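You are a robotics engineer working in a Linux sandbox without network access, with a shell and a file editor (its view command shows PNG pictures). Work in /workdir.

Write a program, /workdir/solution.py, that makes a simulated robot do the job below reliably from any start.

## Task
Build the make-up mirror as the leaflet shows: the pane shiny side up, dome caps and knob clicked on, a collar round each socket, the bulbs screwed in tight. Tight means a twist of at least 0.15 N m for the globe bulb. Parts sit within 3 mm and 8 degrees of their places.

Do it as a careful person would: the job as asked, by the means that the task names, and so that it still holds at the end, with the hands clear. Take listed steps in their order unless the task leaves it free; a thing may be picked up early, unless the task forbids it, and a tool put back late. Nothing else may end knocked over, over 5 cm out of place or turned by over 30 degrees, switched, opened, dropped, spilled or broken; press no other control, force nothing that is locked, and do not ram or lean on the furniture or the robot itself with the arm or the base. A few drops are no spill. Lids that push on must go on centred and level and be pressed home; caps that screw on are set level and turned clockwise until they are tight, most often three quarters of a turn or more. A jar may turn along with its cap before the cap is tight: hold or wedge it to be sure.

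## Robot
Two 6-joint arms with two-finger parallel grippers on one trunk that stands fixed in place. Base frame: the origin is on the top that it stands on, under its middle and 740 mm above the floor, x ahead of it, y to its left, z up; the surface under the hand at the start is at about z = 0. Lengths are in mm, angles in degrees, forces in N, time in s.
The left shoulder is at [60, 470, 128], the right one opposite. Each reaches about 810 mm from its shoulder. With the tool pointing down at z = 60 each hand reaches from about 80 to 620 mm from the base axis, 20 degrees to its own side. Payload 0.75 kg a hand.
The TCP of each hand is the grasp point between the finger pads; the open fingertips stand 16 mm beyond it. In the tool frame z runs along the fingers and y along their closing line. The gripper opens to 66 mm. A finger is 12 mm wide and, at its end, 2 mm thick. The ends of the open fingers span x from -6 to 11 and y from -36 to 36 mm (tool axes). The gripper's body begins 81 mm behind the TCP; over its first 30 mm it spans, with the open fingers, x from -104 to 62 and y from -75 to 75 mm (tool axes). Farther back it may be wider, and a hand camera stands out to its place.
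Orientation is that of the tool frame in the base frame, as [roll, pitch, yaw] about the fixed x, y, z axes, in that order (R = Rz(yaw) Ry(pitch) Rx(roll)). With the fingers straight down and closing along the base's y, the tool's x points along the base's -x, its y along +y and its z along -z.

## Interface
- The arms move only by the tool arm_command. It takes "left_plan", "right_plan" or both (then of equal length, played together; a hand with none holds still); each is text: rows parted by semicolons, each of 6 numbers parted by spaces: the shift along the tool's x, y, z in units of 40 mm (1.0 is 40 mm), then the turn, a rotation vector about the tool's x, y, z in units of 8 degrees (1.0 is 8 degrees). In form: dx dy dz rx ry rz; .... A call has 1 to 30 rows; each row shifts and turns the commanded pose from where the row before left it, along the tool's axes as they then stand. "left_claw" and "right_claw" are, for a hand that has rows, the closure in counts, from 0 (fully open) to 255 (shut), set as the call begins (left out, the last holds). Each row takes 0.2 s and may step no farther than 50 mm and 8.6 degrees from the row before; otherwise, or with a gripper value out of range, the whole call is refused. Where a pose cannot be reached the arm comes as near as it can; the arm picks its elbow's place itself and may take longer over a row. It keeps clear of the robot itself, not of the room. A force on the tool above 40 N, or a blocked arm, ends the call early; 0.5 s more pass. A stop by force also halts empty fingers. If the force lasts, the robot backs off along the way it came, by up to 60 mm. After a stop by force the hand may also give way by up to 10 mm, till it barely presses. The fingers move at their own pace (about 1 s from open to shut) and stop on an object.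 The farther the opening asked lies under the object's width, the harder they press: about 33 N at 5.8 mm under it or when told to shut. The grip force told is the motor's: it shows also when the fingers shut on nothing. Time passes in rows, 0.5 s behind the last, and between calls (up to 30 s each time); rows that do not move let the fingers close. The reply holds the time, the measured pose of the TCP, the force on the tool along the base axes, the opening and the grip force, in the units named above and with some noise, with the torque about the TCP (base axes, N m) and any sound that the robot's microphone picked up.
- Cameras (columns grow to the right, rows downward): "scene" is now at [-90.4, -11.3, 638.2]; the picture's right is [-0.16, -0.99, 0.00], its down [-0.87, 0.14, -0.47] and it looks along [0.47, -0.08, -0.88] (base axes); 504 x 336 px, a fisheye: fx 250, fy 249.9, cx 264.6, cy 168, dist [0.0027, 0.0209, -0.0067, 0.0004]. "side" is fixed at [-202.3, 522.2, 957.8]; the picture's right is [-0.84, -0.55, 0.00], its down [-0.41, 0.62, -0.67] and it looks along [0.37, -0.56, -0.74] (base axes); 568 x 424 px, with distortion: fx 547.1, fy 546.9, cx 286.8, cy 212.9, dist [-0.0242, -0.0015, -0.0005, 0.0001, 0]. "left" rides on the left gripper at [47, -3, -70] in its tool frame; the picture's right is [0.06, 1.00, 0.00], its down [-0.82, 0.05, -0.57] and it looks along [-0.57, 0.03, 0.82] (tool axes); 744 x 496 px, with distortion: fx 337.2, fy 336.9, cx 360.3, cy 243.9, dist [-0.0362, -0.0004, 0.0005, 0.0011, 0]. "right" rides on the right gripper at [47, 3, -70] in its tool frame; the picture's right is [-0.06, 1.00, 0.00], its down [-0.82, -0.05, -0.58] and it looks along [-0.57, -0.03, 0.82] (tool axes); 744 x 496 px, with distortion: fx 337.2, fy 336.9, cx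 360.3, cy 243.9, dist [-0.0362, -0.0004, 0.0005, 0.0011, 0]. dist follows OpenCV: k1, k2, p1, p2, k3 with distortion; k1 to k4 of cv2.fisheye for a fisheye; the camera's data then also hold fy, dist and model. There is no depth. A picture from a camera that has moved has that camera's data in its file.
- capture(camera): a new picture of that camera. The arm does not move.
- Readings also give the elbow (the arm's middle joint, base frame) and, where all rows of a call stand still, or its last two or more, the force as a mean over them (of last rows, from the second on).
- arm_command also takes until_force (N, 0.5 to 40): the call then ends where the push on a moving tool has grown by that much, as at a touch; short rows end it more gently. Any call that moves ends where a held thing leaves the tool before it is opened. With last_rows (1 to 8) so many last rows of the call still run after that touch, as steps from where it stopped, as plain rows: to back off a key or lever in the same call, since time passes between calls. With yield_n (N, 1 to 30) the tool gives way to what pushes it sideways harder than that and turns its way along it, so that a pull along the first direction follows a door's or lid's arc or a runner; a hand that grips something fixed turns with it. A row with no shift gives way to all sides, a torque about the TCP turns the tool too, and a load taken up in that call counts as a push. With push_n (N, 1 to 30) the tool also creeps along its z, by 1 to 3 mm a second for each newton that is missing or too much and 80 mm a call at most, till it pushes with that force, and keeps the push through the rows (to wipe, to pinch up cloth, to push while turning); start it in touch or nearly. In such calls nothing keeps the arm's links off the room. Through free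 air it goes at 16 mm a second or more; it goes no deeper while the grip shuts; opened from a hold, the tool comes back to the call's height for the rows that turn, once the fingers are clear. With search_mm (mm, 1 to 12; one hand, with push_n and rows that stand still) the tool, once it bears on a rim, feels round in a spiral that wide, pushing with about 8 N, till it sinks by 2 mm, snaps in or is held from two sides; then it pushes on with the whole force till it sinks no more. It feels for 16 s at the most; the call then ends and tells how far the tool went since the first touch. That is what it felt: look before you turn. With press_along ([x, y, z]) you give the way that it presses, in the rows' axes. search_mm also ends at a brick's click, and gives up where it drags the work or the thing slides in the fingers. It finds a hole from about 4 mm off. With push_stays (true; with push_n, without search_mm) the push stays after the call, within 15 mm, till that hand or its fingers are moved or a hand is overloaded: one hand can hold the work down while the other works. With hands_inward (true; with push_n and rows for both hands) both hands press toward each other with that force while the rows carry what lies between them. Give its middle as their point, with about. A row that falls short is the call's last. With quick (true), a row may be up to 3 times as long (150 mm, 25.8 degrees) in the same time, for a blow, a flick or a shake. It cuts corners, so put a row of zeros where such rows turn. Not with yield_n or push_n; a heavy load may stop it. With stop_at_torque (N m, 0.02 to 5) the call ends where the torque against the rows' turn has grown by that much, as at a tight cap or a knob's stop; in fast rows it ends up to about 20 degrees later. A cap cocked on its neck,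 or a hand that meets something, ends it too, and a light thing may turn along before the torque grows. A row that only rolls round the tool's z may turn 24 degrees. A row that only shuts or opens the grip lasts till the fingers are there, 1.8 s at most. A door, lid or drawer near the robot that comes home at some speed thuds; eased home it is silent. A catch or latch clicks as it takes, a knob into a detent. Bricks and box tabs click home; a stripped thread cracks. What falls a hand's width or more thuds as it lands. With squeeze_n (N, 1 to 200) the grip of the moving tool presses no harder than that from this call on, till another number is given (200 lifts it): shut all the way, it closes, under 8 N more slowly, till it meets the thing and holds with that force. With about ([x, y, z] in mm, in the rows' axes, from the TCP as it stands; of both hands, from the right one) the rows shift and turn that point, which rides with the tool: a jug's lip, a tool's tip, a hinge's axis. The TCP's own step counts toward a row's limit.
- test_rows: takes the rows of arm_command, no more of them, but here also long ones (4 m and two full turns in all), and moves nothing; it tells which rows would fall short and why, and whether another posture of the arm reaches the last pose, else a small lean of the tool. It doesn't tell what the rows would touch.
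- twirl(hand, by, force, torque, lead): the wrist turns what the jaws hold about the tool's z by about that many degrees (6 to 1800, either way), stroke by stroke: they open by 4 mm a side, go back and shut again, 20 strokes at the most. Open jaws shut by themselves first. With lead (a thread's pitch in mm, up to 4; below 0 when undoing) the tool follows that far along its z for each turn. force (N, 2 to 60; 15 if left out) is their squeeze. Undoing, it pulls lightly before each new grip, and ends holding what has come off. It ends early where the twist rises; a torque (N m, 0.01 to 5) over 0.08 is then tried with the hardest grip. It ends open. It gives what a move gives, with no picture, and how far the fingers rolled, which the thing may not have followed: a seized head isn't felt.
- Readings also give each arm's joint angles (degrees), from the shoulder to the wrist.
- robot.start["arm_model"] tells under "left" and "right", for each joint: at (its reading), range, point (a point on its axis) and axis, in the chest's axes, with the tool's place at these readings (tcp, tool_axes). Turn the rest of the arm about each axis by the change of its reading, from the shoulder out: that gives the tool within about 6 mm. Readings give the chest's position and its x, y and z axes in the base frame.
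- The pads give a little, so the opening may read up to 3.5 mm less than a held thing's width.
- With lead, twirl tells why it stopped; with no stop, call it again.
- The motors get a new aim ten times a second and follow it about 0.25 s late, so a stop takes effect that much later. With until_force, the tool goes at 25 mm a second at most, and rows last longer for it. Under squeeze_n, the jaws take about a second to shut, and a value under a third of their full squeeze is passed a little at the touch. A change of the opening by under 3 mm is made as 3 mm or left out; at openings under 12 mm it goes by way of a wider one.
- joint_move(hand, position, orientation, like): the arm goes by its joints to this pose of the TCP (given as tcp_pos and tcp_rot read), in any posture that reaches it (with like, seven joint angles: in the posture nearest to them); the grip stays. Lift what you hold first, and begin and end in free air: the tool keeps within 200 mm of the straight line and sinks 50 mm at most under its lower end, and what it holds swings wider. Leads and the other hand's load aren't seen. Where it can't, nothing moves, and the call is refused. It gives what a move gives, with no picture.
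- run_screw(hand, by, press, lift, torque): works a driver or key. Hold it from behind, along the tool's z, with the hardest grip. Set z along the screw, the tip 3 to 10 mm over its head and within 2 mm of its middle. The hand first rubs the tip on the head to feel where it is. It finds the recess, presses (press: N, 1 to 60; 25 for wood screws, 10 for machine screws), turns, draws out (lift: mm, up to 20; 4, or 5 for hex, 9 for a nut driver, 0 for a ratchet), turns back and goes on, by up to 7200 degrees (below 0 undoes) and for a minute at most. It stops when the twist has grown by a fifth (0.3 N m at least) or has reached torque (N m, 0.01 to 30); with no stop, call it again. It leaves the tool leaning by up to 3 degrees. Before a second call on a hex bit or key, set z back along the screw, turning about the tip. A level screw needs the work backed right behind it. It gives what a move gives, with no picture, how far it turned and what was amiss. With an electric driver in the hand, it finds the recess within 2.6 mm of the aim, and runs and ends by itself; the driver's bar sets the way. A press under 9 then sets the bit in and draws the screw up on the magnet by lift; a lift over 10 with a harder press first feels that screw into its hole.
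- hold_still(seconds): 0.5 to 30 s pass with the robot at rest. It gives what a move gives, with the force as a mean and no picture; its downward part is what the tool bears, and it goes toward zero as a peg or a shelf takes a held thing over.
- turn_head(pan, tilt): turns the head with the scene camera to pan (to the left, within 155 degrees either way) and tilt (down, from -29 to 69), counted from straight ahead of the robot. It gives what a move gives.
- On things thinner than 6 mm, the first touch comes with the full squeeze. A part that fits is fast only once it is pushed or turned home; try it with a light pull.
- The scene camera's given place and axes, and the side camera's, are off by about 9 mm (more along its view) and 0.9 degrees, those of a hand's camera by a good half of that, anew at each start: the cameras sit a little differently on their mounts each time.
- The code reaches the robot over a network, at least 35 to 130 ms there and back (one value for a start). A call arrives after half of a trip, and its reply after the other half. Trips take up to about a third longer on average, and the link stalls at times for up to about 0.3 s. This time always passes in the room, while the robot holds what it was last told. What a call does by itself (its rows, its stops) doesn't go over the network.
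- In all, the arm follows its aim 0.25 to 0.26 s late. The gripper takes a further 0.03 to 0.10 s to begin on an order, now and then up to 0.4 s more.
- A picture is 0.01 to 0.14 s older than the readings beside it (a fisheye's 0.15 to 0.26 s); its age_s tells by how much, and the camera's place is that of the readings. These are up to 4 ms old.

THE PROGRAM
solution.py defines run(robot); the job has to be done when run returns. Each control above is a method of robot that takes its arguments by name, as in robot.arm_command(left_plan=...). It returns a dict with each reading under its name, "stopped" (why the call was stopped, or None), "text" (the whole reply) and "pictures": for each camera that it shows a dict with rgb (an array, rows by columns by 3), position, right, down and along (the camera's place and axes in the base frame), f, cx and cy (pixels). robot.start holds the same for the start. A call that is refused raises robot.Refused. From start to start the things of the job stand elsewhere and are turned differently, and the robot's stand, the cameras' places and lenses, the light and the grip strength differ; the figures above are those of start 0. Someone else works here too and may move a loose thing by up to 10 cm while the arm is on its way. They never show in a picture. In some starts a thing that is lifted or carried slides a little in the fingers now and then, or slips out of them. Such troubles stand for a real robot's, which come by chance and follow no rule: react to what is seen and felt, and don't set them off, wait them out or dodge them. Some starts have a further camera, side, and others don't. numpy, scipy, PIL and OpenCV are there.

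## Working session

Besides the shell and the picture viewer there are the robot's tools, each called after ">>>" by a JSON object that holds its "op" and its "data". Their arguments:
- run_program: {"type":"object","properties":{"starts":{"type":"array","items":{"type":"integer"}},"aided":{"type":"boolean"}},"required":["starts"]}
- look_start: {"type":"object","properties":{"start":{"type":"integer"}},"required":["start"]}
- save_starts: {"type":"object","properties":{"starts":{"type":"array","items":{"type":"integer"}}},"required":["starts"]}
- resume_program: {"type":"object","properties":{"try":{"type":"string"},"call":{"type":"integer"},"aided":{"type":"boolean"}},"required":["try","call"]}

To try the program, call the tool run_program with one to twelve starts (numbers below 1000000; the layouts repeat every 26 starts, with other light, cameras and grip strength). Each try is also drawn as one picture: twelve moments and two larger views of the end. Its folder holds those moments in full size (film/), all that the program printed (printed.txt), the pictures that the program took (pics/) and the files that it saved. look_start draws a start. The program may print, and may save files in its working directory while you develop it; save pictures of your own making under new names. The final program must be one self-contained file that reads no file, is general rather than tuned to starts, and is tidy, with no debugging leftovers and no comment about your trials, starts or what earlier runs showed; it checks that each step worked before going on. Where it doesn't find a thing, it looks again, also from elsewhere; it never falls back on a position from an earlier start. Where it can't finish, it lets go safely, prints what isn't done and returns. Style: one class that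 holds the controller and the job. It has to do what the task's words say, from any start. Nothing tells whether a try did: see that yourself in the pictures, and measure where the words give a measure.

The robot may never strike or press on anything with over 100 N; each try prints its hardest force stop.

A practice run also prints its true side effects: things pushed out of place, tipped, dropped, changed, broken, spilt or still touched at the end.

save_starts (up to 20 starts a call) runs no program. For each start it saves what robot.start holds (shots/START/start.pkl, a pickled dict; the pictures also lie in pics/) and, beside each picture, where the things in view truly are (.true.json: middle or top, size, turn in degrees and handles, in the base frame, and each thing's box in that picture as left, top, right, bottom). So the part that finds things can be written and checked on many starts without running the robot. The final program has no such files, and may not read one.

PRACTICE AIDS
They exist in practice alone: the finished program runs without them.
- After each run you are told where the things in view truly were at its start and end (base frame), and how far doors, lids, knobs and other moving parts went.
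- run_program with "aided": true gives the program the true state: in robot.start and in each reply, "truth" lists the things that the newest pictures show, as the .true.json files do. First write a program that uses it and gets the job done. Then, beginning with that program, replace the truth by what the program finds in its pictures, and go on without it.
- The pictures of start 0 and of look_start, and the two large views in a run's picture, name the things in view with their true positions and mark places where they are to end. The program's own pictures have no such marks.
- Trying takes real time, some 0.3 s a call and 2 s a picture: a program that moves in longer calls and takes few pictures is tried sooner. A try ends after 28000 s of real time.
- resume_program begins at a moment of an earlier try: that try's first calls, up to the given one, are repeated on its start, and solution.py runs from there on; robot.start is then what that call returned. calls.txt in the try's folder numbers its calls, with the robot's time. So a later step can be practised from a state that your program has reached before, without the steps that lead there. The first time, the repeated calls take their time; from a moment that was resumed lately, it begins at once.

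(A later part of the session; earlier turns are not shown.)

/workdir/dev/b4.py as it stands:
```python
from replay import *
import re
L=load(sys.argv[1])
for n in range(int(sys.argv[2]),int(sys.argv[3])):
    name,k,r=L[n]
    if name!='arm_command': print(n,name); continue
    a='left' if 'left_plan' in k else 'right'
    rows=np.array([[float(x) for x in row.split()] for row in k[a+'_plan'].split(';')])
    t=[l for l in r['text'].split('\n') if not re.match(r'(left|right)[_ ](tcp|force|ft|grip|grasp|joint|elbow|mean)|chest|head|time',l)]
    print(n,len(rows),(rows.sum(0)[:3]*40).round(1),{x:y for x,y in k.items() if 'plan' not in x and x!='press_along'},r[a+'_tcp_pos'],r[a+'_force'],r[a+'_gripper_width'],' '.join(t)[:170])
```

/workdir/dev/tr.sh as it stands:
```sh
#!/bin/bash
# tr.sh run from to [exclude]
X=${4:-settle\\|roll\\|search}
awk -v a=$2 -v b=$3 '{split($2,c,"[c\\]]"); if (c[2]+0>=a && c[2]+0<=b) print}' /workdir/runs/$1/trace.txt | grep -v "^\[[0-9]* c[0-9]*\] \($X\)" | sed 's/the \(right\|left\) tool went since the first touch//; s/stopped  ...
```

>>> {"op": "run_program", "data": {"starts": [122,101,102,103,104,105,106,107,108,109,110,111]}}

```text
start 122: the program ran to its end; ended at 1402 s after 721 calls; force stops 0; side effects: none; picture: runs/032_start122/film.png
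truly, at the start (base frame, mm): mirror frame middle [320.0, 17.0, 31.0], turned -86.0 degrees; mirror pane middle [426.0, 322.0, 33.0], turned -98.0 degrees; socket collar middle [274.0, -241.0, 8.0], turned -168.0 degrees; socket collar middle [127.0, -321.0, 8.0], turned -85.0 degrees; socket collar middle [421.0, -534.0, 8.0], turned -86.0 degrees; socket collar middle [194.0, -440.0, 8.0], turned 46.0 degrees; socket collar middle [-26.0, -342.0, 8.0], turned 135.0 degrees; socket collar middle [218.0, -218.0, 8.0], turned -19.0 degrees; dome cap middle [167.0, 254.0, 8.0], turned -86.0 degrees; dome cap middle [237.0, 234.0, 8.0], turned 70.0 degrees; dome cap middle [250.0, 358.0, 8.0], turned -163.0 degrees; dome cap middle [439.0, 419.0, 8.0], turned -160.0 degrees; dimmer knob middle [89.0, 68.0, 9.0], turned 44.0 degrees; globe bulb middle [0.0, -132.0, 18.0], turned -123.0 degrees; globe bulb middle [202.0, -332.0, 18.0], turned 178.0 degrees; globe bulb middle [315.0, -518.0, 18.0], turned 81.0 degrees
truly, at the end (base frame, mm): mirror frame middle [320.0, 18.0, 31.0], turned -86.0 degrees; mirror pane middle [338.0, 20.0, 51.0], turned -86.0 degrees; socket collar middle [249.0, -118.0, 40.0], turned -128.0 degrees; socket collar middle [232.0, 142.0, 40.0], turned 174.0 degrees; socket collar middle [330.0, -112.0, 40.0], turned 14.0 degrees; socket collar middle [311.0, 148.0, 40.0], turned -64.0 degrees; socket collar middle [391.0, 153.0, 40.0], turned 14.0 degrees; socket collar middle [410.0, -106.0, 40.0], turned -79.0 degrees; dome cap middle [272.0, -52.0, 61.0], turned -96.0 degrees; dome cap middle [263.0, 80.0, 61.0], turned 60.0 degrees; dome cap middle [414.0, -42.0, 61.0], turned -24.0 degrees; dome cap middle [404.0, 90.0, 61.0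], turned 161.0 degrees; dimmer knob middle [222.0, 11.0, 44.0], turned 34.0 degrees; globe bulb middle [391.0, 153.0, 74.0], turned 149.0 degrees; globe bulb middle [311.0, 147.0, 74.0], turned -108.0 degrees; globe bulb middle [250.0, -118.0, 74.0], turned -115.0 degrees
[c189] the collar is no longer where it was
[c619] the right arm stays 3 mm off its goal
[c632] the right arm stays 3 mm off its goal
[c635] the bulb is no longer where it was
[c650] the right arm stays 2 mm off its goal
[c721] The mirror is built.

start 101: the program ran to its end; ended at 1764 s after 926 calls; force stops 0; side effects: none; picture: runs/032_start101/film.png
truly, at the start (base frame, mm): mirror frame middle [344.0, 55.0, 31.0], turned -94.0 degrees; mirror pane middle [466.0, 378.0, 33.0], turned -96.0 degrees; socket collar middle [134.0, -43.0, 8.0], turned -59.0 degrees; socket collar middle [249.0, -293.0, 8.0], turned -133.0 degrees; socket collar middle [47.0, -180.0, 8.0], turned 23.0 degrees; socket collar middle [294.0, -224.0, 8.0], turned 167.0 degrees; socket collar middle [454.0, -414.0, 8.0], turned -122.0 degrees; socket collar middle [195.0, -393.0, 8.0], turned -29.0 degrees; dome cap middle [286.0, 347.0, 8.0], turned 163.0 degrees; dome cap middle [327.0, 367.0, 8.0], turned 94.0 degrees; dome cap middle [203.0, 276.0, 8.0], turned 55.0 degrees; dome cap middle [322.0, 455.0, 8.0], turned -86.0 degrees; dimmer knob middle [408.0, 469.0, 9.0], turned -97.0 degrees; globe bulb middle [328.0, -354.0, 18.0], turned -15.0 degrees; globe bulb middle [173.0, -235.0, 18.0], turned 16.0 degrees; globe bulb middle [353.0, -448.0, 18.0], turned -44.0 degrees
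truly, at the end (base frame, mm): mirror frame middle [345.0, 55.0, 31.0], turned -94.0 degrees; mirror pane middle [363.0, 55.0, 51.0], turned -94.0 degrees; socket collar middle [433.0, 179.0, 40.0], turned -16.0 degrees; socket collar middle [415.0, -80.0, 40.0], turned -133.0 degrees; socket collar middle [354.0, 184.0, 40.0], turned 33.0 degrees; socket collar middle [336.0, -74.0, 40.0], turned 139.0 degrees; socket collar middle [256.0, -69.0, 40.0], turned -53.0 degrees; socket collar middle [274.0, 190.0, 40.0], turned -155.0 degrees; dome cap middle [287.0, -7.0, 61.0], turned 130.0 degrees; dome cap middle [438.0, 115.0, 61.0], turned 75.0 degrees; dome cap middle [296.0, 124.0, 61.0], turned 54.0 degrees; dome cap middle [429.0, -17.0, 61.0], turned 63.0 degrees; dimmer knob middle [247.0, 62.0, 44.0], turned -168.0 degrees; globe bulb middle [256.0, -69.0, 74.0], turned 163.0 degrees; globe bulb middle [353.0, 185.0, 74.0], turned -103.0 degrees; globe bulb middle [336.0, -75.0, 74.0], turned -130.0 degrees
[c326] the right arm was stopped: stopped in row 6 (right hand): the held thing left the tool; th
[c374] the left arm was stopped: stopped in row 5 (left hand): the held thing left the tool; the 
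[c462] the collar does not enter its seat
[c501] the right arm cannot reach its goal
[c926] The mirror is built.

start 102: the program ran to its end; ended at 1527 s after 858 calls; force stops 0; side effects: none; picture: runs/032_start102/film.png
truly, at the start (base frame, mm): mirror frame middle [320.0, 160.0, 31.0], turned -96.0 degrees; mirror pane middle [462.0, 487.0, 33.0], turned -82.0 degrees; socket collar middle [95.0, 2.0, 8.0], turned -16.0 degrees; socket collar middle [70.0, -195.0, 8.0], turned 31.0 degrees; socket collar middle [85.0, -119.0, 8.0], turned 152.0 degrees; socket collar middle [576.0, -160.0, 8.0], turned -145.0 degrees; socket collar middle [202.0, -135.0, 8.0], turned -172.0 degrees; socket collar middle [244.0, -221.0, 8.0], turned -129.0 degrees; dome cap middle [194.0, 486.0, 8.0], turned -11.0 degrees; dome cap middle [95.0, 333.0, 8.0], turned -171.0 degrees; dome cap middle [99.0, 249.0, 8.0], turned -176.0 degrees; dome cap middle [311.0, 473.0, 8.0], turned -45.0 degrees; dimmer knob middle [267.0, 439.0, 9.0], turned 15.0 degrees; globe bulb middle [338.0, -215.0, 26.0], turned 179.0 degrees; globe bulb middle [378.0, -332.0, 18.0], turned -88.0 degrees; globe bulb middle [156.0, -278.0, 18.0], turned 102.0 degrees
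truly, at the end (base frame, mm): mirror frame middle [320.0, 160.0, 31.0], turned -96.0 degrees; mirror pane middle [337.0, 159.0, 51.0], turned -96.0 degrees; socket collar middle [254.0, 298.0, 40.0], turned -76.0 degrees; socket collar middle [414.0, 280.0, 40.0], turned 21.0 degrees; socket collar middle [335.0, 289.0, 40.0], turned 142.0 degrees; socket collar middle [386.0, 23.0, 40.0], turned -105.0 degrees; socket collar middle [306.0, 32.0, 40.0], turned -150.0 degrees; socket collar middle [226.0, 40.0, 40.0], turned 160.0 degrees; dome cap middle [401.0, 85.0, 61.0], turned 128.0 degrees; dome cap middle [416.0, 216.0, 61.0], turned -160.0 degrees; dome cap middle [260.0, 101.0, 61.0], turned 143.0 degrees; dome cap middle [274.0, 232.0, 61.0], turned -95.0 degrees; dimmer knob middle [222.0, 171.0, 44.0], turned -34.0 degrees; globe bulb middle [255.0, 298.0, 74.0], turned -66.0 degrees; globe bulb middle [414.0, 281.0, 74.0], turned -155.0 degrees; globe bulb middle [334.0, 290.0, 74.0], turned -94.0 degrees
[c858] The mirror is built.

start 103: the program ran to its end; ended at 1595 s after 848 calls; force stops 0; side effects: none; picture: runs/032_start103/film.png
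truly, at the start (base frame, mm): mirror frame middle [376.0, 56.0, 31.0], turned -88.0 degrees; mirror pane middle [365.0, 346.0, 33.0], turned -93.0 degrees; socket collar middle [241.0, -314.0, 8.0], turned 90.0 degrees; socket collar middle [296.0, -170.0, 8.0], turned 125.0 degrees; socket collar middle [232.0, -185.0, 8.0], turned -13.0 degrees; socket collar middle [130.0, -193.0, 8.0], turned 16.0 degrees; socket collar middle [319.0, -414.0, 8.0], turned 118.0 degrees; socket collar middle [249.0, -437.0, 8.0], turned 36.0 degrees; dome cap middle [230.0, 286.0, 8.0], turned -68.0 degrees; dome cap middle [205.0, -16.0, 8.0], turned 162.0 degrees; dome cap middle [35.0, 91.0, 8.0], turned -94.0 degrees; dome cap middle [61.0, 201.0, 8.0], turned 143.0 degrees; dimmer knob middle [113.0, 67.0, 9.0], turned 96.0 degrees; globe bulb middle [315.0, -314.0, 18.0], turned -113.0 degrees; globe bulb middle [437.0, -460.0, 18.0], turned -37.0 degrees; globe bulb middle [39.0, -217.0, 18.0], turned 125.0 degrees
truly, at the end (base frame, mm): mirror frame middle [374.0, 56.0, 31.0], turned -88.0 degrees; mirror pane middle [392.0, 58.0, 51.0], turned -88.0 degrees; socket collar middle [460.0, -71.0, 40.0], turned 89.0 degrees; socket collar middle [300.0, -77.0, 40.0], turned 136.0 degrees; socket collar middle [379.0, -75.0, 40.0], turned -23.0 degrees; socket collar middle [290.0, 183.0, 40.0], turned -135.0 degrees; socket collar middle [449.0, 189.0, 40.0], turned -44.0 degrees; socket collar middle [369.0, 185.0, 40.0], turned 86.0 degrees; dome cap middle [319.0, 120.0, 61.0], turned -48.0 degrees; dome cap middle [324.0, -12.0, 61.0], turned -157.0 degrees; dome cap middle [466.0, -7.0, 61.0], turned 16.0 degrees; dome cap middle [461.0, 125.0, 61.0], turned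 -76.0 degrees; dimmer knob middle [276.0, 52.0, 44.0], turned 77.0 degrees; globe bulb middle [459.0, -71.0, 74.0], turned -136.0 degrees; globe bulb middle [290.0, 183.0, 74.0], turned -92.0 degrees; globe bulb middle [369.0, 186.0, 74.0], turned -84.0 degrees
[c94] the dome cap is no longer where it was
[c436] the collar is not home in its seat
[c848] The mirror is built.

start 104: the program ran to its end; ended at 1461 s after 758 calls; force stops 0; side effects: none; picture: runs/032_start104/film.png
truly, at the start (base frame, mm): mirror frame middle [326.0, -133.0, 31.0], turned -89.0 degrees; mirror pane middle [456.0, 193.0, 33.0], turned -88.0 degrees; socket collar middle [188.0, -418.0, 8.0], turned 68.0 degrees; socket collar middle [655.0, -400.0, 8.0], turned 86.0 degrees; socket collar middle [270.0, -423.0, 8.0], turned -12.0 degrees; socket collar middle [61.0, -234.0, 8.0], turned -155.0 degrees; socket collar middle [438.0, -651.0, 8.0], turned -72.0 degrees; socket collar middle [177.0, -613.0, 8.0], turned 61.0 degrees; dome cap middle [111.0, -127.0, 8.0], turned 49.0 degrees; dome cap middle [174.0, 94.0, 8.0], turned 177.0 degrees; dome cap middle [69.0, 141.0, 8.0], turned 53.0 degrees; dome cap middle [262.0, 118.0, 8.0], turned 88.0 degrees; dimmer knob middle [323.0, 188.0, 9.0], turned 58.0 degrees; globe bulb middle [650.0, -491.0, 18.0], turned 145.0 degrees; globe bulb middle [256.0, -519.0, 18.0], turned -90.0 degrees; globe bulb middle [288.0, -674.0, 18.0], turned 5.0 degrees
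truly, at the end (base frame, mm): mirror frame middle [325.0, -133.0, 31.0], turned -89.0 degrees; mirror pane middle [343.0, -132.0, 51.0], turned -89.0 degrees; socket collar middle [324.0, -3.0, 40.0], turned -22.0 degrees; socket collar middle [404.0, -2.0, 40.0], turned 116.0 degrees; socket collar middle [327.0, -263.0, 40.0], turned 7.0 degrees; socket collar middle [243.0, -4.0, 40.0], turned 124.0 degrees; socket collar middle [408.0, -262.0, 40.0], turned -22.0 degrees; socket collar middle [247.0, -265.0, 40.0], turned 170.0 degrees; dome cap middle [273.0, -200.0, 61.0], turned 100.0 degrees; dome cap middle [271.0, -68.0, 61.0], turned -83.0 degrees; dome cap middle [415.0, -198.0, 61.0], turned 23.0 degrees; dome cap middle [413.0, -66.0, 61.0], turned -1.0 degrees; dimmer knob middle [227.0, -135.0, 44.0], turned -112.0 degrees; globe bulb middle [327.0, -263.0, 74.0], turned 74.0 degrees; globe bulb middle [404.0, -2.0, 74.0], turned -119.0 degrees; globe bulb middle [324.0, -3.0, 74.0], turned -146.0 degrees
[c104] the dome cap is no longer where it was
[c758] The mirror is built.

start 105: the program ran to its end; ended at 1435 s after 777 calls; force stops 0; side effects: none; picture: runs/032_start105/film.png
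truly, at the start (base frame, mm): mirror frame middle [345.0, 100.0, 31.0], turned -90.0 degrees; mirror pane middle [434.0, 449.0, 33.0], turned -85.0 degrees; socket collar middle [266.0, -381.0, 8.0], turned -10.0 degrees; socket collar middle [341.0, -366.0, 8.0], turned -5.0 degrees; socket collar middle [254.0, -274.0, 8.0], turned -91.0 degrees; socket collar middle [78.0, -106.0, 8.0], turned -66.0 degrees; socket collar middle [164.0, -56.0, 8.0], turned -103.0 degrees; socket collar middle [160.0, -141.0, 8.0], turned -11.0 degrees; dome cap middle [306.0, 508.0, 8.0], turned 159.0 degrees; dome cap middle [51.0, 203.0, 8.0], turned 99.0 degrees; dome cap middle [308.0, 337.0, 8.0], turned 113.0 degrees; dome cap middle [225.0, 331.0, 8.0], turned 40.0 degrees; dimmer knob middle [269.0, 434.0, 9.0], turned 116.0 degrees; globe bulb middle [625.0, -198.0, 18.0], turned -80.0 degrees; globe bulb middle [329.0, -264.0, 18.0], turned -101.0 degrees; globe bulb middle [230.0, -158.0, 18.0], turned 120.0 degrees
truly, at the end (base frame, mm): mirror frame middle [345.0, 100.0, 31.0], turned -90.0 degrees; mirror pane middle [363.0, 101.0, 51.0], turned -90.0 degrees; socket collar middle [344.0, -29.0, 40.0], turned 30.0 degrees; socket collar middle [265.0, -30.0, 40.0], turned 45.0 degrees; socket collar middle [265.0, 230.0, 40.0], turned -163.0 degrees; socket collar middle [346.0, 230.0, 40.0], turned -56.0 degrees; socket collar middle [425.0, 230.0, 40.0], turned -82.0 degrees; socket collar middle [425.0, -30.0, 40.0], turned -81.0 degrees; dome cap middle [292.0, 34.0, 61.0], turned 88.0 degrees; dome cap middle [434.0, 34.0, 61.0], turned -139.0 degrees; dome cap middle [292.0, 166.0, 61.0], turned 94.0 degrees; dome cap middle [434.0, 166.0, 61.0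], turned 42.0 degrees; dimmer knob middle [247.0, 100.0, 44.0], turned -4.0 degrees; globe bulb middle [425.0, 230.0, 74.0], turned 157.0 degrees; globe bulb middle [345.0, 230.0, 74.0], turned -49.0 degrees; globe bulb middle [265.0, -30.0, 74.0], turned -101.0 degrees
[c777] The mirror is built.

start 106: the program ran to its end; ended at 1385 s after 746 calls; force stops 0; side effects: none; picture: runs/032_start106/film.png
truly, at the start (base frame, mm): mirror frame middle [281.0, 34.0, 31.0], turned -174.0 degrees; mirror pane middle [423.0, 287.0, 33.0], turned -87.0 degrees; socket collar middle [102.0, -180.0, 8.0], turned -154.0 degrees; socket collar middle [209.0, -230.0, 8.0], turned 84.0 degrees; socket collar middle [96.0, -259.0, 8.0], turned 86.0 degrees; socket collar middle [258.0, -396.0, 8.0], turned -23.0 degrees; socket collar middle [289.0, -306.0, 8.0], turned -85.0 degrees; socket collar middle [216.0, -293.0, 8.0], turned -98.0 degrees; dome cap middle [173.0, 340.0, 8.0], turned -46.0 degrees; dome cap middle [188.0, 245.0, 8.0], turned 174.0 degrees; dome cap middle [334.0, 450.0, 8.0], turned -127.0 degrees; dome cap middle [197.0, 397.0, 8.0], turned 19.0 degrees; dimmer knob middle [278.0, 219.0, 9.0], turned 131.0 degrees; globe bulb middle [567.0, -215.0, 18.0], turned 70.0 degrees; globe bulb middle [393.0, -270.0, 48.0], turned -90.0 degrees; globe bulb middle [446.0, -462.0, 18.0], turned -33.0 degrees
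truly, at the end (base frame, mm): mirror frame middle [280.0, 35.0, 31.0], turned -174.0 degrees; mirror pane middle [282.0, 18.0, 51.0], turned -174.0 degrees; socket collar middle [410.0, 48.0, 40.0], turned 106.0 degrees; socket collar middle [159.0, -57.0, 40.0], turned 164.0 degrees; socket collar middle [143.0, 102.0, 40.0], turned 26.0 degrees; socket collar middle [401.0, 128.0, 40.0], turned -164.0 degrees; socket collar middle [417.0, -32.0, 40.0], turned -74.0 degrees; socket collar middle [151.0, 22.0, 40.0], turned -138.0 degrees; dome cap middle [223.0, -60.0, 61.0], turned 75.0 degrees; dome cap middle [209.0, 81.0, 61.0], turned 175.0 degrees; dome cap middle [340.0, 94.0, 61.0], turned -177.0 degrees; dome cap middle [354.0, -47.0, 61.0], turned 142.0 degrees; dimmer knob middle [270.0, 132.0, 44.0], turned 121.0 degrees; globe bulb middle [417.0, -32.0, 74.0], turned -85.0 degrees; globe bulb middle [158.0, -58.0, 74.0], turned -24.0 degrees; globe bulb middle [150.0, 22.0, 74.0], turned 8.0 degrees
[c746] The mirror is built.

start 107: the program ran to its end; ended at 1437 s after 762 calls; force stops 0; side effects: none; picture: runs/032_start107/film.png
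truly, at the start (base frame, mm): mirror frame middle [317.0, 82.0, 31.0], turned -91.0 degrees; mirror pane middle [388.0, 436.0, 33.0], turned -90.0 degrees; socket collar middle [240.0, -228.0, 8.0], turned 172.0 degrees; socket collar middle [494.0, -393.0, 8.0], turned -168.0 degrees; socket collar middle [179.0, -198.0, 8.0], turned 38.0 degrees; socket collar middle [19.0, -219.0, 8.0], turned -42.0 degrees; socket collar middle [261.0, -158.0, 8.0], turned 74.0 degrees; socket collar middle [192.0, -328.0, 8.0], turned -140.0 degrees; dome cap middle [228.0, 397.0, 8.0], turned 82.0 degrees; dome cap middle [59.0, 245.0, 8.0], turned -20.0 degrees; dome cap middle [172.0, 337.0, 8.0], turned 158.0 degrees; dome cap middle [475.0, 522.0, 8.0], turned -175.0 degrees; dimmer knob middle [286.0, 306.0, 9.0], turned 57.0 degrees; globe bulb middle [99.0, -8.0, 18.0], turned -114.0 degrees; globe bulb middle [370.0, -376.0, 18.0], turned 119.0 degrees; globe bulb middle [94.0, -291.0, 18.0], turned 45.0 degrees
truly, at the end (base frame, mm): mirror frame middle [317.0, 83.0, 31.0], turned -91.0 degrees; mirror pane middle [335.0, 83.0, 51.0], turned -91.0 degrees; socket collar middle [318.0, 213.0, 40.0], turned 139.0 degrees; socket collar middle [315.0, -47.0, 40.0], turned -118.0 degrees; socket collar middle [396.0, -48.0, 40.0], turned 18.0 degrees; socket collar middle [239.0, 214.0, 40.0], turned -132.0 degrees; socket collar middle [236.0, -46.0, 40.0], turned 76.0 degrees; socket collar middle [398.0, 212.0, 40.0], turned -163.0 degrees; dome cap middle [265.0, 149.0, 61.0], turned 50.0 degrees; dome cap middle [263.0, 17.0, 61.0], turned 81.0 degrees; dome cap middle [407.0, 148.0, 61.0], turned -162.0 degrees; dome cap middle [405.0, 16.0, 61.0], turned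 124.0 degrees; dimmer knob middle [219.0, 84.0, 44.0], turned -33.0 degrees; globe bulb middle [238.0, 214.0, 74.0], turned -82.0 degrees; globe bulb middle [316.0, -47.0, 74.0], turned -117.0 degrees; globe bulb middle [398.0, 212.0, 74.0], turned 11.0 degrees
[c233] the collar is no longer where it was
[c682] the bulb cannot be laid down here
[c762] The mirror is built.

start 108: the program ran to its end; ended at 1573 s after 840 calls; force stops 0; side effects: none; picture: runs/032_start108/film.png
truly, at the start (base frame, mm): mirror frame middle [345.0, 150.0, 31.0], turned -90.0 degrees; mirror pane middle [317.0, 493.0, 33.0], turned -101.0 degrees; socket collar middle [294.0, -247.0, 8.0], turned 96.0 degrees; socket collar middle [312.0, -167.0, 8.0], turned -152.0 degrees; socket collar middle [480.0, -328.0, 8.0], turned -178.0 degrees; socket collar middle [399.0, -358.0, 8.0], turned -84.0 degrees; socket collar middle [164.0, -1.0, 8.0], turned -179.0 degrees; socket collar middle [306.0, -87.0, 8.0], turned 90.0 degrees; dome cap middle [523.0, 294.0, 8.0], turned 104.0 degrees; dome cap middle [165.0, 337.0, 8.0], turned 152.0 degrees; dome cap middle [521.0, 346.0, 8.0], turned 177.0 degrees; dome cap middle [173.0, 595.0, 8.0], turned 90.0 degrees; dimmer knob middle [181.0, 231.0, 9.0], turned -69.0 degrees; globe bulb middle [219.0, -301.0, 18.0], turned -24.0 degrees; globe bulb middle [560.0, -131.0, 18.0], turned -115.0 degrees; globe bulb middle [170.0, -177.0, 18.0], turned 176.0 degrees
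truly, at the end (base frame, mm): mirror frame middle [344.0, 151.0, 31.0], turned -90.0 degrees; mirror pane middle [362.0, 152.0, 51.0], turned -90.0 degrees; socket collar middle [344.0, 281.0, 40.0], turned -171.0 degrees; socket collar middle [425.0, 21.0, 40.0], turned 68.0 degrees; socket collar middle [265.0, 281.0, 40.0], turned -115.0 degrees; socket collar middle [265.0, 21.0, 40.0], turned -53.0 degrees; socket collar middle [425.0, 281.0, 40.0], turned -162.0 degrees; socket collar middle [345.0, 21.0, 40.0], turned 89.0 degrees; dome cap middle [292.0, 84.0, 61.0], turned 44.0 degrees; dome cap middle [291.0, 216.0, 61.0], turned 154.0 degrees; dome cap middle [433.0, 217.0, 61.0], turned 158.0 degrees; dome cap middle [434.0, 85.0, 61.0], turned -134.0 degrees; dimmer knob middle [246.0, 150.0, 44.0], turned -69.0 degrees; globe bulb middle [264.0, 280.0, 74.0], turned -53.0 degrees; globe bulb middle [344.0, 281.0, 74.0], turned -72.0 degrees; globe bulb middle [345.0, 21.0, 74.0], turned -62.0 degrees
[c840] The mirror is built.

start 109: the program ran to its end; ended at 1549 s after 844 calls; force stops 0; side effects: none; picture: runs/032_start109/film.png
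truly, at the start (base frame, mm): mirror frame middle [347.0, 41.0, 31.0], turned -88.0 degrees; mirror pane middle [467.0, 386.0, 33.0], turned -80.0 degrees; socket collar middle [74.0, -208.0, 8.0], turned 94.0 degrees; socket collar middle [137.0, -196.0, 8.0], turned -93.0 degrees; socket collar middle [234.0, -279.0, 8.0], turned -85.0 degrees; socket collar middle [652.0, -247.0, 8.0], turned 81.0 degrees; socket collar middle [149.0, -369.0, 8.0], turned -31.0 degrees; socket collar middle [76.0, -63.0, 8.0], turned -22.0 degrees; dome cap middle [209.0, 249.0, 8.0], turned -105.0 degrees; dome cap middle [504.0, 249.0, 8.0], turned 30.0 degrees; dome cap middle [124.0, 330.0, 8.0], turned -40.0 degrees; dome cap middle [154.0, 104.0, 8.0], turned 135.0 degrees; dimmer knob middle [277.0, 465.0, 9.0], turned 146.0 degrees; globe bulb middle [311.0, -247.0, 18.0], turned -83.0 degrees; globe bulb middle [262.0, -455.0, 18.0], turned -156.0 degrees; globe bulb middle [489.0, -421.0, 18.0], turned -1.0 degrees
truly, at the end (base frame, mm): mirror frame middle [347.0, 42.0, 31.0], turned -88.0 degrees; mirror pane middle [365.0, 43.0, 51.0], turned -87.0 degrees; socket collar middle [261.0, 167.0, 40.0], turned -9.0 degrees; socket collar middle [353.0, -89.0, 40.0], turned -133.0 degrees; socket collar middle [273.0, -91.0, 40.0], turned -75.0 degrees; socket collar middle [432.0, -84.0, 40.0], turned 88.0 degrees; socket collar middle [341.0, 172.0, 40.0], turned 160.0 degrees; socket collar middle [422.0, 175.0, 40.0], turned 27.0 degrees; dome cap middle [433.0, 111.0, 61.0], turned 8.0 degrees; dome cap middle [439.0, -20.0, 61.0], turned 130.0 degrees; dome cap middle [297.0, -27.0, 61.0], turned -154.0 degrees; dimmer knob middle [249.0, 37.0, 44.0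], turned 36.0 degrees; globe bulb middle [421.0, 175.0, 74.0], turned -118.0 degrees; globe bulb middle [432.0, -85.0, 74.0], turned -135.0 degrees; globe bulb middle [341.0, 172.0, 74.0], turned -93.0 degrees; globe bulb middle [273.0, -92.0, 74.0], turned -92.0 degrees
[c464] the collar is not seen well in the fingers
[c844] The mirror is built.

start 110: the program ran to its end; ended at 1539 s after 826 calls; force stops 0; side effects: none; picture: runs/032_start110/film.png
truly, at the start (base frame, mm): mirror frame middle [345.0, 50.0, 31.0], turned -90.0 degrees; mirror pane middle [415.0, 349.0, 33.0], turned -74.0 degrees; socket collar middle [86.0, -333.0, 8.0], turned -109.0 degrees; socket collar middle [256.0, -173.0, 8.0], turned -25.0 degrees; socket collar middle [159.0, -312.0, 8.0], turned -91.0 degrees; socket collar middle [82.0, -105.0, 8.0], turned 63.0 degrees; socket collar middle [220.0, -270.0, 8.0], turned 169.0 degrees; socket collar middle [268.0, -442.0, 8.0], turned -78.0 degrees; dome cap middle [124.0, 303.0, 8.0], turned 8.0 degrees; dome cap middle [358.0, 253.0, 8.0], turned -151.0 degrees; dome cap middle [530.0, 171.0, 8.0], turned -19.0 degrees; dome cap middle [330.0, 486.0, 8.0], turned -158.0 degrees; dimmer knob middle [507.0, 251.0, 9.0], turned -17.0 degrees; globe bulb middle [321.0, -215.0, 18.0], turned -114.0 degrees; globe bulb middle [625.0, -304.0, 18.0], turned 107.0 degrees; globe bulb middle [96.0, -238.0, 18.0], turned -73.0 degrees
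truly, at the end (base frame, mm): mirror frame middle [344.0, 49.0, 31.0], turned -90.0 degrees; mirror pane middle [362.0, 50.0, 51.0], turned -90.0 degrees; socket collar middle [425.0, 179.0, 40.0], turned -119.0 degrees; socket collar middle [264.0, -80.0, 40.0], turned -25.0 degrees; socket collar middle [424.0, -80.0, 40.0], turned -92.0 degrees; socket collar middle [345.0, 179.0, 40.0], turned 31.0 degrees; socket collar middle [344.0, -81.0, 40.0], turned 180.0 degrees; socket collar middle [265.0, 180.0, 40.0], turned -167.0 degrees; dome cap middle [433.0, -17.0, 61.0], turned 167.0 degrees; dome cap middle [433.0, 115.0, 61.0], turned -39.0 degrees; dome cap middle [291.0, -16.0, 61.0], turned 134.0 degrees; dimmer knob middle [246.0, 50.0, 44.0], turned -88.0 degrees; globe bulb middle [264.0, 180.0, 74.0], turned -107.0 degrees; globe bulb middle [264.0, -80.0, 74.0], turned -130.0 degrees; globe bulb middle [344.0, 179.0, 74.0], turned -102.0 degrees; globe bulb middle [424.0, -81.0, 74.0], turned -3.0 degrees
[c347] the right arm stays 3 mm off its goal
[c826] The mirror is built.

start 111: the program ran to its end; ended at 1489 s after 824 calls; force stops 0; side effects: none; picture: runs/032_start111/film.png
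truly, at the start (base frame, mm): mirror frame middle [345.0, 50.0, 31.0], turned -90.0 degrees; mirror pane middle [471.0, 371.0, 33.0], turned -87.0 degrees; socket collar middle [290.0, -328.0, 8.0], turned -82.0 degrees; socket collar middle [153.0, -44.0, 8.0], turned -93.0 degrees; socket collar middle [350.0, -433.0, 8.0], turned 33.0 degrees; socket collar middle [222.0, -444.0, 8.0], turned -8.0 degrees; socket collar middle [208.0, -180.0, 8.0], turned -171.0 degrees; socket collar middle [26.0, -144.0, 8.0], turned 61.0 degrees; dome cap middle [94.0, 35.0, 8.0], turned -54.0 degrees; dome cap middle [150.0, 144.0, 8.0], turned 27.0 degrees; dome cap middle [228.0, 418.0, 8.0], turned -33.0 degrees; dome cap middle [282.0, 534.0, 8.0], turned -53.0 degrees; dimmer knob middle [354.0, 505.0, 9.0], turned 30.0 degrees; globe bulb middle [523.0, -221.0, 18.0], turned 85.0 degrees; globe bulb middle [393.0, -270.0, 48.0], turned -90.0 degrees; globe bulb middle [615.0, -262.0, 18.0], turned -171.0 degrees
truly, at the end (base frame, mm): mirror frame middle [344.0, 51.0, 31.0], turned -90.0 degrees; mirror pane middle [363.0, 51.0, 51.0], turned -90.0 degrees; socket collar middle [425.0, -79.0, 40.0], turned -62.0 degrees; socket collar middle [264.0, 180.0, 40.0], turned -151.0 degrees; socket collar middle [265.0, -79.0, 40.0], turned 85.0 degrees; socket collar middle [345.0, 181.0, 40.0], turned -78.0 degrees; socket collar middle [345.0, -79.0, 40.0], turned -172.0 degrees; socket collar middle [425.0, 180.0, 40.0], turned 33.0 degrees; dome cap middle [433.0, -15.0, 61.0], turned 36.0 degrees; dome cap middle [291.0, -15.0, 61.0], turned 96.0 degrees; dome cap middle [433.0, 117.0, 61.0], turned -73.0 degrees; dome cap middle [291.0, 117.0, 61.0], turned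 -123.0 degrees; dimmer knob middle [246.0, 51.0, 44.0], turned -120.0 degrees; globe bulb middle [424.0, 181.0, 74.0], turned -57.0 degrees; globe bulb middle [265.0, -79.0, 74.0], turned -31.0 degrees; globe bulb middle [344.0, 181.0, 74.0], turned -94.0 degrees
[c824] The mirror is built.
```

```bash
cd /workdir/dev; W=170 ./tr.sh 032_start122 600 680 'measure_frame'; python b4.py 032_start122 608 665 | cut -c1-150
```

```text
[c601] roll -42 12 (right hand): the torque grew by tz -0.26
[c604] tighten True -41.2 [-0.17, 0.33, 0.31]
[c607] measure_globe [-0.18 0.21 91.45] h 91.4
[c608] screw_in DONE
[c608] plan bulb right at [ 18. -109. 25.] lean 64 tilt 43 cost 14.1 relay [ 530. -600. 22.5]
[c611] settle [-1.01 1.03 0.76]
[c619] !! the right arm stays 3 mm off its goal
[c620] search bulb(18,-109,24|70)
[c620] plan bulb right at [ 18. -109. 24.] lean 70 tilt 48 cost 15.1 relay [ 470. -600. 22.5]
[c623] settle [ 0.92 -0.38 0.11]
[c632] !! the right arm stays 3 mm off its goal
[c633] search bulb(18,-109,24|72)
[c633] plan bulb right at [ 18. -109. 24.] lean 72 tilt 48 cost 16.3 relay [ 470. -600. 22.5]
[c635] !! the bulb is no longer where it was
[c638] glance 330 
[c638] search bulb(-2,-99,23|74)
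[c638] plan bulb right at [ -2. -99. 23.] lean 74 tilt 55 cost 21.3 relay [ 470. -600. 22.5]
[c641] settle [ 0.38 -0.35 -1.6 ]
[c650] !! the right arm stays 2 mm off its goal
[c651] search bulb(-1,-100,24|71)
[c651] plan bulb right at [ -1. -100. 24.] lean 71 tilt 55 cost 20.9 relay [ 470. -600. 22.5]
[c654] settle [-0.92 -0.12 0.27]
[c655] settle [0.96 0.64 1.59]
[c657] pick True w 44.1
[c659] track n 79 share 0.91 z 63.7 lean 77.6
[c659] measure_grip [1.13 0.42 7.8 ] [ 0.84 0.54 -0.05]
[c661] settle [ 0.29 -0.1 -0.18]
[c662] press 1.5 [ 52.51 -499.16 28.91] F [-6.01 2.92 0.84] w 44.1 
[c665] plan bulb right at [ 472. -601. 24.] lean 71 tilt 24 cost 5.5 
[c668] settle [ 0.31 -0.64 -0.51]
[c670] settle [ 0.02 0.98 -1.28]
[c672] pick True w 43.0
[c674] track n 60 share 0.90 z 128.9 lean 0.4
[c674] measure_grip [ 5.1 -0.01 6.08] [-0.73 0. -0.68]
[c679] settle [ 0.13 -0.31 -0.44]
608 5 [ -0.9   0.4 -25. ] {} [406.2, -103.9, 149.1] [1.6, 2.3, -6.6] 66.1 
609 18 [120.6 203.7 140.4] {'right_claw': 39} [46.1, -118.1, 64.3] [-0.1, -0.3, 3.5] 56.0 
610 capture
611 7 [-2.   4.3 23.4] {} [27.8, -110.6, 45.2] [0.7, 0.8, -0.7] 56.0 
612 6 [ 0.  -2.5 19.7] {} [17.9, -108.8, 31.1] [-1.2, -4.0, 2.5] 56.0 
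613 5 [ 0.6 -0.2  1.7] {} [18.3, -108.9, 31.0] [2.5, -2.5, 5.0] 55.6 
614 6 [0.8 0.  1.9] {} [17.9, -108.7, 31.0] [4.0, -5.1, 8.8] 56.0 
615 6 [ 0.7 -0.2  1.7] {} [17.9, -108.7, 31.1] [3.7, -6.7, 9.8] 56.0 
616 6 [ 0.7 -0.2  1.8] {} [17.8, -108.8, 31.1] [2.1, -11.0, 12.8] 56.0 
617 5 [ 0.6 -0.2  1.7] {} [17.7, -108.7, 31.1] [5.9, -6.8, 15.7] 56.0 
618 1 [0. 0. 0.] {'right_claw': 39} [17.7, -108.7, 31.1] [6.7, -6.2, 15.0] 56.0 
619 5 [ -0.6   5.3 -46.4] {} [36.5, -115.8, 56.1] [-0.7, -0.8, -7.6] 56.0 
620 5 [ 17.7  22.3 -29.4] {} [36.3, -116.1, 97.5] [-0.7, 0.4, -7.4] 56.0 
621 19 [-55.9  22.5  12.5] {'right_claw': 39} [41.5, -138.9, 56.7] [-0.4, -1.1, 4.1] 56.0 
622 capture
623 6 [ 5.2  0.2 21.7] {} [29.5, -127.1, 41.7] [0.5, -2.3, -0.3] 56.0 
624 6 [-0.6 -1.  20.8] {} [19.0, -117.6, 29.3] [2.0, -4.8, 4.8] 55.3 
625 5 [-1.  -1.1  1.4] {} [18.2, -117.0, 29.0] [1.6, -7.0, 5.8] 55.3 
626 5 [-1.2 -1.   0.6] {} [18.2, -116.9, 29.1] [1.4, -7.4, 6.7] 55.3 
627 5 [-1.3 -0.9  0.7] {} [18.2, -116.6, 29.0] [4.0, -5.0, 6.8] 55.3 
628 5 [-1.4 -1.1  0.5] {} [18.0, -116.6, 29.2] [3.0, -4.0, 3.9] 55.6 
629 5 [-1.5 -0.9  0.6] {} [18.0, -116.5, 29.2] [2.7, -3.1, 6.7] 55.6 
630 5 [-1.6 -0.9  0.5] {} [18.0, -116.6, 29.2] [6.9, -0.4, 8.6] 55.6 
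631 1 [0. 0. 0.] {'right_claw': 39} [18.0, -116.6, 29.2] [6.0, -0.2, 9.3] 55.6 
632 5 [ -0.8  -1.8 -45.4] {} [34.8, -141.2, 52.6] [1.7, 9.1, -6.7] 56.0 
633 5 [ 28.8 -19.5 -27.7] {} [35.1, -141.6, 94.7] [-1.5, -0.3, -5.1] 56.0 
634 27 [30.4 -6.9 23.4] {'right_claw': 39} [41.0, -133.9, 61.8] [1.8, 0.8, 4.1] 56.0 
635 capture
636 5 [-32.8  22.4 -29.9] {} [40.3, -133.9, 102.4] [0.1, 0.6, -7.9] 56.0 
637 10 [  13.4   36.  -169.6] {'right_claw': 0} [112.4, -218.6, 244.3] [0.5, 1.1, -6.7] 66.1 
638 capture
639 10 [ -4.3 -55.6 213.5] {'right_claw': 39} [27.0, -120.9, 59.6] [2.0, 1.2, 4.1] 56.0 
640 capture
641 6 [-2.2 -1.8 22.2] {} [12.1, -111.1, 41.6] [0.0, -2.6, 0.0] 56.0 
642 6 [-0.7  1.5 19.5] {} [-0.6, -103.2, 32.4] [1.8, -5.7, 3.4] 55.3 
643 5 [0.2 0.3 1.3] {} [-0.6, -102.8, 32.6] [2.6, -8.9, 3.9] 55.3 
644 6 [0.5 0.4 1.3] {} [-0.4, -102.0, 32.2] [3.1, -11.5, 8.2] 54.6 
645 5 [0.7 1.  0.9] {} [-0.4, -101.1, 32.0] [5.4, -10.9, 11.1] 54.2 
646 6 [1.1 1.4 0.6] {} [-0.6, -101.2, 32.3] [6.5, -7.8, 6.7] 54.9 
647 5 [1.2 1.1 0.7] {} [-0.8, -101.4, 32.3] [2.4, -8.2, 8.8] 55.6 
648 5 [1.1 1.  0.6] {} [-0.8, -101.3, 32.2] [3.1, -10.3, 10.4] 55.3 
649 1 [0. 0. 0.] {'right_claw': 39} [-0.8, -101.3, 32.2] [2.9, -10.0, 11.5] 55.3 
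650 5 [  0.    1.9 -45.5] {} [20.0, -123.3, 50.7] [1.5, 7.9, -7.8] 56.0 
651 5 [-32.1  18.3 -24.2] {} [20.4, -123.0, 93.1] [-1.1, -0.2, -8.2] 56.0 
652 29 [-76.2   4.2  17.2] {'right_claw': 39} [28.7, -126.2, 52.4] [0.2, 0.4, 4.2] 56.0 
653 capture
654 6 [ 3.8 -0.5 22.2] {} [11.6, -116.3, 38.7] [-1.2, -1.6, -1.7] 56.0 
655 6 [-0.9  0.2 19.6] {} [-0.7, -107.7, 28.3] [0.3, 0.0, -2.3] 56.0 
656 1 [0. 0. 0.] {'squeeze_n': 200, 'right_claw': 255} [-0.3, -106.3, 28.5] [0.0, -0.5, 0.1] 44.1 
657 6 [ 43.4 -27.4 -33.4] {} [-1.5, -107.8, 82.7] [-0.9, 0.9, -8.9] 44.1 
658 27 [-503.1  128.2 -308.6] {} [464.7, -613.0, 70.3] [-9.0, 3.1, 0.1] 44.1 
659 capture
660 4 [-1.7  0.6 16.4] {} [465.0, -609.2, 52.5] [-11.9, 5.7, 0.2] 44.1 
661 6 [-5.3 -1.3 12.1] {} [465.5, -611.4, 35.8] [-5.9, 3.4, -0.8] 44.1 
662 6 [0. 0. 0.] {'push_n': 1.5} [466.0, -611.7, 35.4] [-5.3, 2.3, 1.8] 44.1 
663 1 [0. 0. 0.] {'right_claw': 35} [466.9, -612.4, 35.2] [-4.1, 1.3, 3.7] 57.0 
664 5 [ 12.9   4.6 -50.1] {} [466.5, -611.9, 74.5] [2.6, -1.5, -7.1] 57.0 
```

```bash
cd /workdir/dev; W=170 ./tr.sh 032_start101 365 530 'measure_frame|settle'; echo; W=170 ./tr.sh 032_start103 405 460 'measure_frame|settle'; echo; W=170 ./tr.sh 032_start109 455 485 'measure_frame|settle'
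```

```text
[c365] measure_frame [362.06 61.06 0.04] -94.65
[c365] inspect collar 3 done True
[c365] insert DONE seat 3
[c365] plan collar left at [149. -35. -0.] lean 0 tilt 24 cost 5.6 
[c369] settle [1.4 0.35 0.01]
[c371] settle [ 0.02 -1.2 -0.71]
[c373] pick True w 34.3
[c374] !! the left arm was stopped: 5 (left hand): the held thing left the tool; the commanded pose is now the measured one
[c378] glance 330 
[c378] search bulb(352,-431,22|70) bulb(602,-285,22|71) bulb(558,-429,20|73) bulb(335,-363,22|71) bulb(169,-231,21|68) bulb(532,-213,20|68) coll(61,-170,-0) coll(205,-385
[c378] plan collar left at [159. -22. -1.] lean 0 tilt 16 cost 5.1 
[c382] settle [ 1.54 -1.82 1.44]
[c383] settle [ 0.38 0.53 -0.93]
[c385] pick True w 34.3
[c387] track n 70 share 0.82 z 72.9 lean 0.9
[c387] measure_grip [ 4.7 0.02 18.09] [-0.26 0. -0.97]
[c387] measure_frame [362.67 61.06 0.96] -94.25
[c393] settle [-0.37 -0.03 -0.04]
[c395] press 3 [ 1.56 -0.95 49.81] F [ 3.18 -1.52 7.82] w 34.3 
[c404] settle [0.09 0.47 0.06]
[c406] press 3 [ 0.33 0.6 49.62] F [ 2.94 -0.9 7.52] w 34.3 
[c412] settle [ 0.44 -0.19 0.24]
[c414] press 3 [-0.01 -0.35 49.23] F [-4.22 2.96 6.87] w 34.3 
[c425] settle [ 0.39 -0.5 0.36]
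[c427] press 3 [-0.66 -1.82 49.4 ] F [ 6.99 -4.26 7.62] w 34.3 
[c431] settle [ 0.11 -0.18 -0.14]
[c433] press 3 [ 1.38 -0.64 49.51] F [ 3.72 -1.91 7.83] w 34.3 
[c436] settle [ 0.42 0.1 -0.04]
[c438] press 3 [ 0.87 0.52 49.31] F [-8.45 5.68 6.06] w 34.3 
[c445] settle [-0.04 0.14 1.06]
[c447] press 3 [ 0.32 0.3 49.22] F [ 3.31 -1.35 7.37] w 34.3 
[c454] settle [ 0.32 0.32 -1.04]
[c456] press 3 [ 1.84 -2.05 49.41] F [0.45 0.26 7.45] w 34.0 
[c459] settle [0.25 0.28 0.37]
[c461] press 3 [ 2.7 0.15 49.52] F [ 5.75 -3.01 7.37] w 34.0 
[c462] press 4 {'search_mm': 4} [10.68 4.03 48.49] F [-1.22 0.77 8.55] w 34.0 : [7.8, 4.2, -0.9]
[c462] !! the collar does not enter its seat
[c465] track n 65 share 0.76 z 71.6 lean 4.8
[c465] measure_grip [ 4.06 0.12 17.54] [-0.18 -0. -0.98]
[c465] measure_frame [362.28 61.14 0.44] -94.34
[c467] track n 66 share 0.78 z 73.4 lean 0.1
[c467] measure_grip [ 3.95 -0.02 17.77] [-0.18 0. -0.98]
[c467] measure_frame [362.25 60.96 0.74] -94.34
[c470] settle [ 0.29 -0.02 -0.79]
[c472] press 3 [-0.14 0.26 49.51] F [ 4.72 -2.04 7.65] w 34.0 
[c477] settle [-0.19 0.09 0.91]
[c479] press 3 [ 0.71 -0.24 49.7 ] F [ 1.28 -0.2 7.49] w 34.0 
[c486] settle [-0.28 0.03 0. ]
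[c488] press 3 [ 0.18 -1.12 41.04] F [-2.52 1.73 4.65] w 34.0 
[c489] press 4 [-0.09 -1.08 31.97] F [-0.31 0.68 6.02] w 34.0 
[c492] measure_frame [362.14 60.99 0.71] -94.44
[c492] inspect collar 0 done True
[c492] insert DONE seat 0
[c492] plan collar right at [ 205. -385. -1.] lean 0 tilt 32 cost 9.1 
[c496] settle [ 0.48 0.42 -0.77]
[c497] settle [-0.45 -0.64 0.35]
[c499] pick True w 34.3
[c501] track n 91 share 0.87 z 73.7 lean 3.9
[c501] measure_grip [-1.17 0.01 22.31] [ 0.48 -0.01 -0.88]
[c501] measure_frame [362. 61.27 0.02] -94.41
[c501] !! the right arm cannot reach its goal
[c504] track n 82 share 0.80 z 38.6 lean 0.8
[c504] measure_grip [-1.54 -0.16 22.97] [ 0.48 -0.02 -0.88]
[c507] settle [ 0.11 1.12 -0.26]
[c508] press 1.5 [-121.16 -73.46 7.09] F [2.22 6.05 1.18] w 33.8 
[c511] plan collar left at [171. 123. -2.] lean 0 tilt 16 cost 4.0 
[c515] settle [-1.06 0.18 0.09]
[c516] settle [-0.06 -0.26 0.22]
[c518] pick True w 34.8
[c520] track n 70 share 0.80 z 71.8 lean 0.6
[c520] measure_grip [ 5.34 0.17 18.97] [-0.26 0. -0.97]
[c520] measure_frame [361.84 60.75 0.57] -94.52
[c524] settle [0.19 0.26 0.62]
[c526] press 3 [ 0.33 -0.28 49.68] F [ 2.54 -1.86 7.56] w 34.8 
[c529] settle [ 0.09 0.21 -0.68]

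[c405] settle [-0.41 -0.16 0.64]
[c407] press 3 [ 0.33 -0.81 49.33] F [ 1.85 -1.23 7.08] w 34.8 
[c416] settle [0.28 0.34 0.65]
[c418] press 3 [ 2.3 -1.06 49.73] F [0.5 0.16 6.59] w 34.8 
[c424] settle [ 0.31 0.13 -0.14]
[c426] press 3 [-0.31 1.15 49.54] F [-0.01 0.03 6.51] w 34.8 
[c429] settle [-0.44 -0.18 -0.46]
[c431] press 3 [-1.81 -1.57 48.73] F [ 1.77 -1.68 6.45] w 34.8 
[c432] press 4 {'search_mm': 4} [-1.51 -1.61 43.03] F [ 2.05 -0.85 7.55] w 34.2 : [0.3, 0.1, -5.7] 5 (left hand): it sank and bears again, or is held from two sides; the 
[c433] press 4 [-1.48 -1.63 42.83] F [-0.34 0.37 7.57] w 34.2 
[c436] measure_frame [377.88 51.61 0.52] -88.96
[c436] track n 91 share 0.81 z 46.0 lean 21.4
[c436] !! the collar is not home in its seat
[c437] search bulb(317,-301,22|73) bulb(552,-240,23|73) bulb(574,-359,23|71) bulb(416,-455,23|69) bulb(464,-203,67|2) bulb(46,-229,23|73) coll(241,-440,-1) coll(456,182,4
[c437] plan collar left at [456. 182. 46.] lean 21 tilt 0 cost 1.6 
[c439] track n 99 share 0.88 z 46.1 lean 23.0
[c440] settle [-0.4 0.38 0.73]
[c441] settle [ 0.79 -0.07 0.24]
[c443] pick True w 33.9
[c445] track n 80 share 0.82 z 74.0 lean 4.5
[c445] measure_grip [ 5.92 0.07 16.84] [ 0.29 -0. -0.96]
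[c445] measure_frame [378.69 51.36 0.3 ] -88.86
[c447] track n 83 share 0.85 z 68.8 lean 1.0
[c447] measure_grip [ 5.54 0.1 17.41] [ 0.31 -0. -0.95]
[c447] measure_frame [378.56 51.2 0.23] -88.80
[c450] settle [ 0.31 0.36 -0.51]
[c452] press 3 [ 1.11 -0.03 49.83] F [-1.13 1.47 6.54] w 33.9 
[c455] settle [0.02 0.45 0.19]
[c457] press 3 [-0.23 0.6 34.74] F [ 0.57 -0.05 4.08] w 33.9 
[c460] measure_frame [378.4 51.54 0.13] -88.91
[c460] inspect collar 0 done True
[c460] insert DONE seat 0
[c460] plan collar right at [ 241. -440. -1.] lean 0 tilt 8 cost 7.8 relay [210. 0. 0.]

[c457] settle [ 0.9 1.78 -0.26]
[c460] settle [ 0.22 -0.19 -0.25]
[c462] pick True w 34.7
[c464] track n 33 share 0.43 z 73.7 lean 2.9
[c464] !! the collar is not seen well in the fingers
[c467] track n 49 share 0.63 z 69.6 lean 0.4
[c467] measure_grip [ 9.19 0.13 17.43] [-0.64 0. -0.77]
[c467] measure_frame [339.49 36.4 0.31] -88.63
[c471] settle [-0.49 -0.08 0.22]
[c473] press 3 [ 0.42 -0.08 49.94] F [-2.86 1.6 6.1 ] w 34.7 
[c476] settle [-0.3 -0.11 0.53]
[c478] press 3 [ 0.34 -0.15 50.03] F [ 7.87 -1.48 7.92] w 34.7 
[c482] settle [0.26 0.22 0.43]
[c484] press 3 [ 1.3 -1.72 49.86] F [ 4.92 -0.65 6.98] w 34.7 
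```

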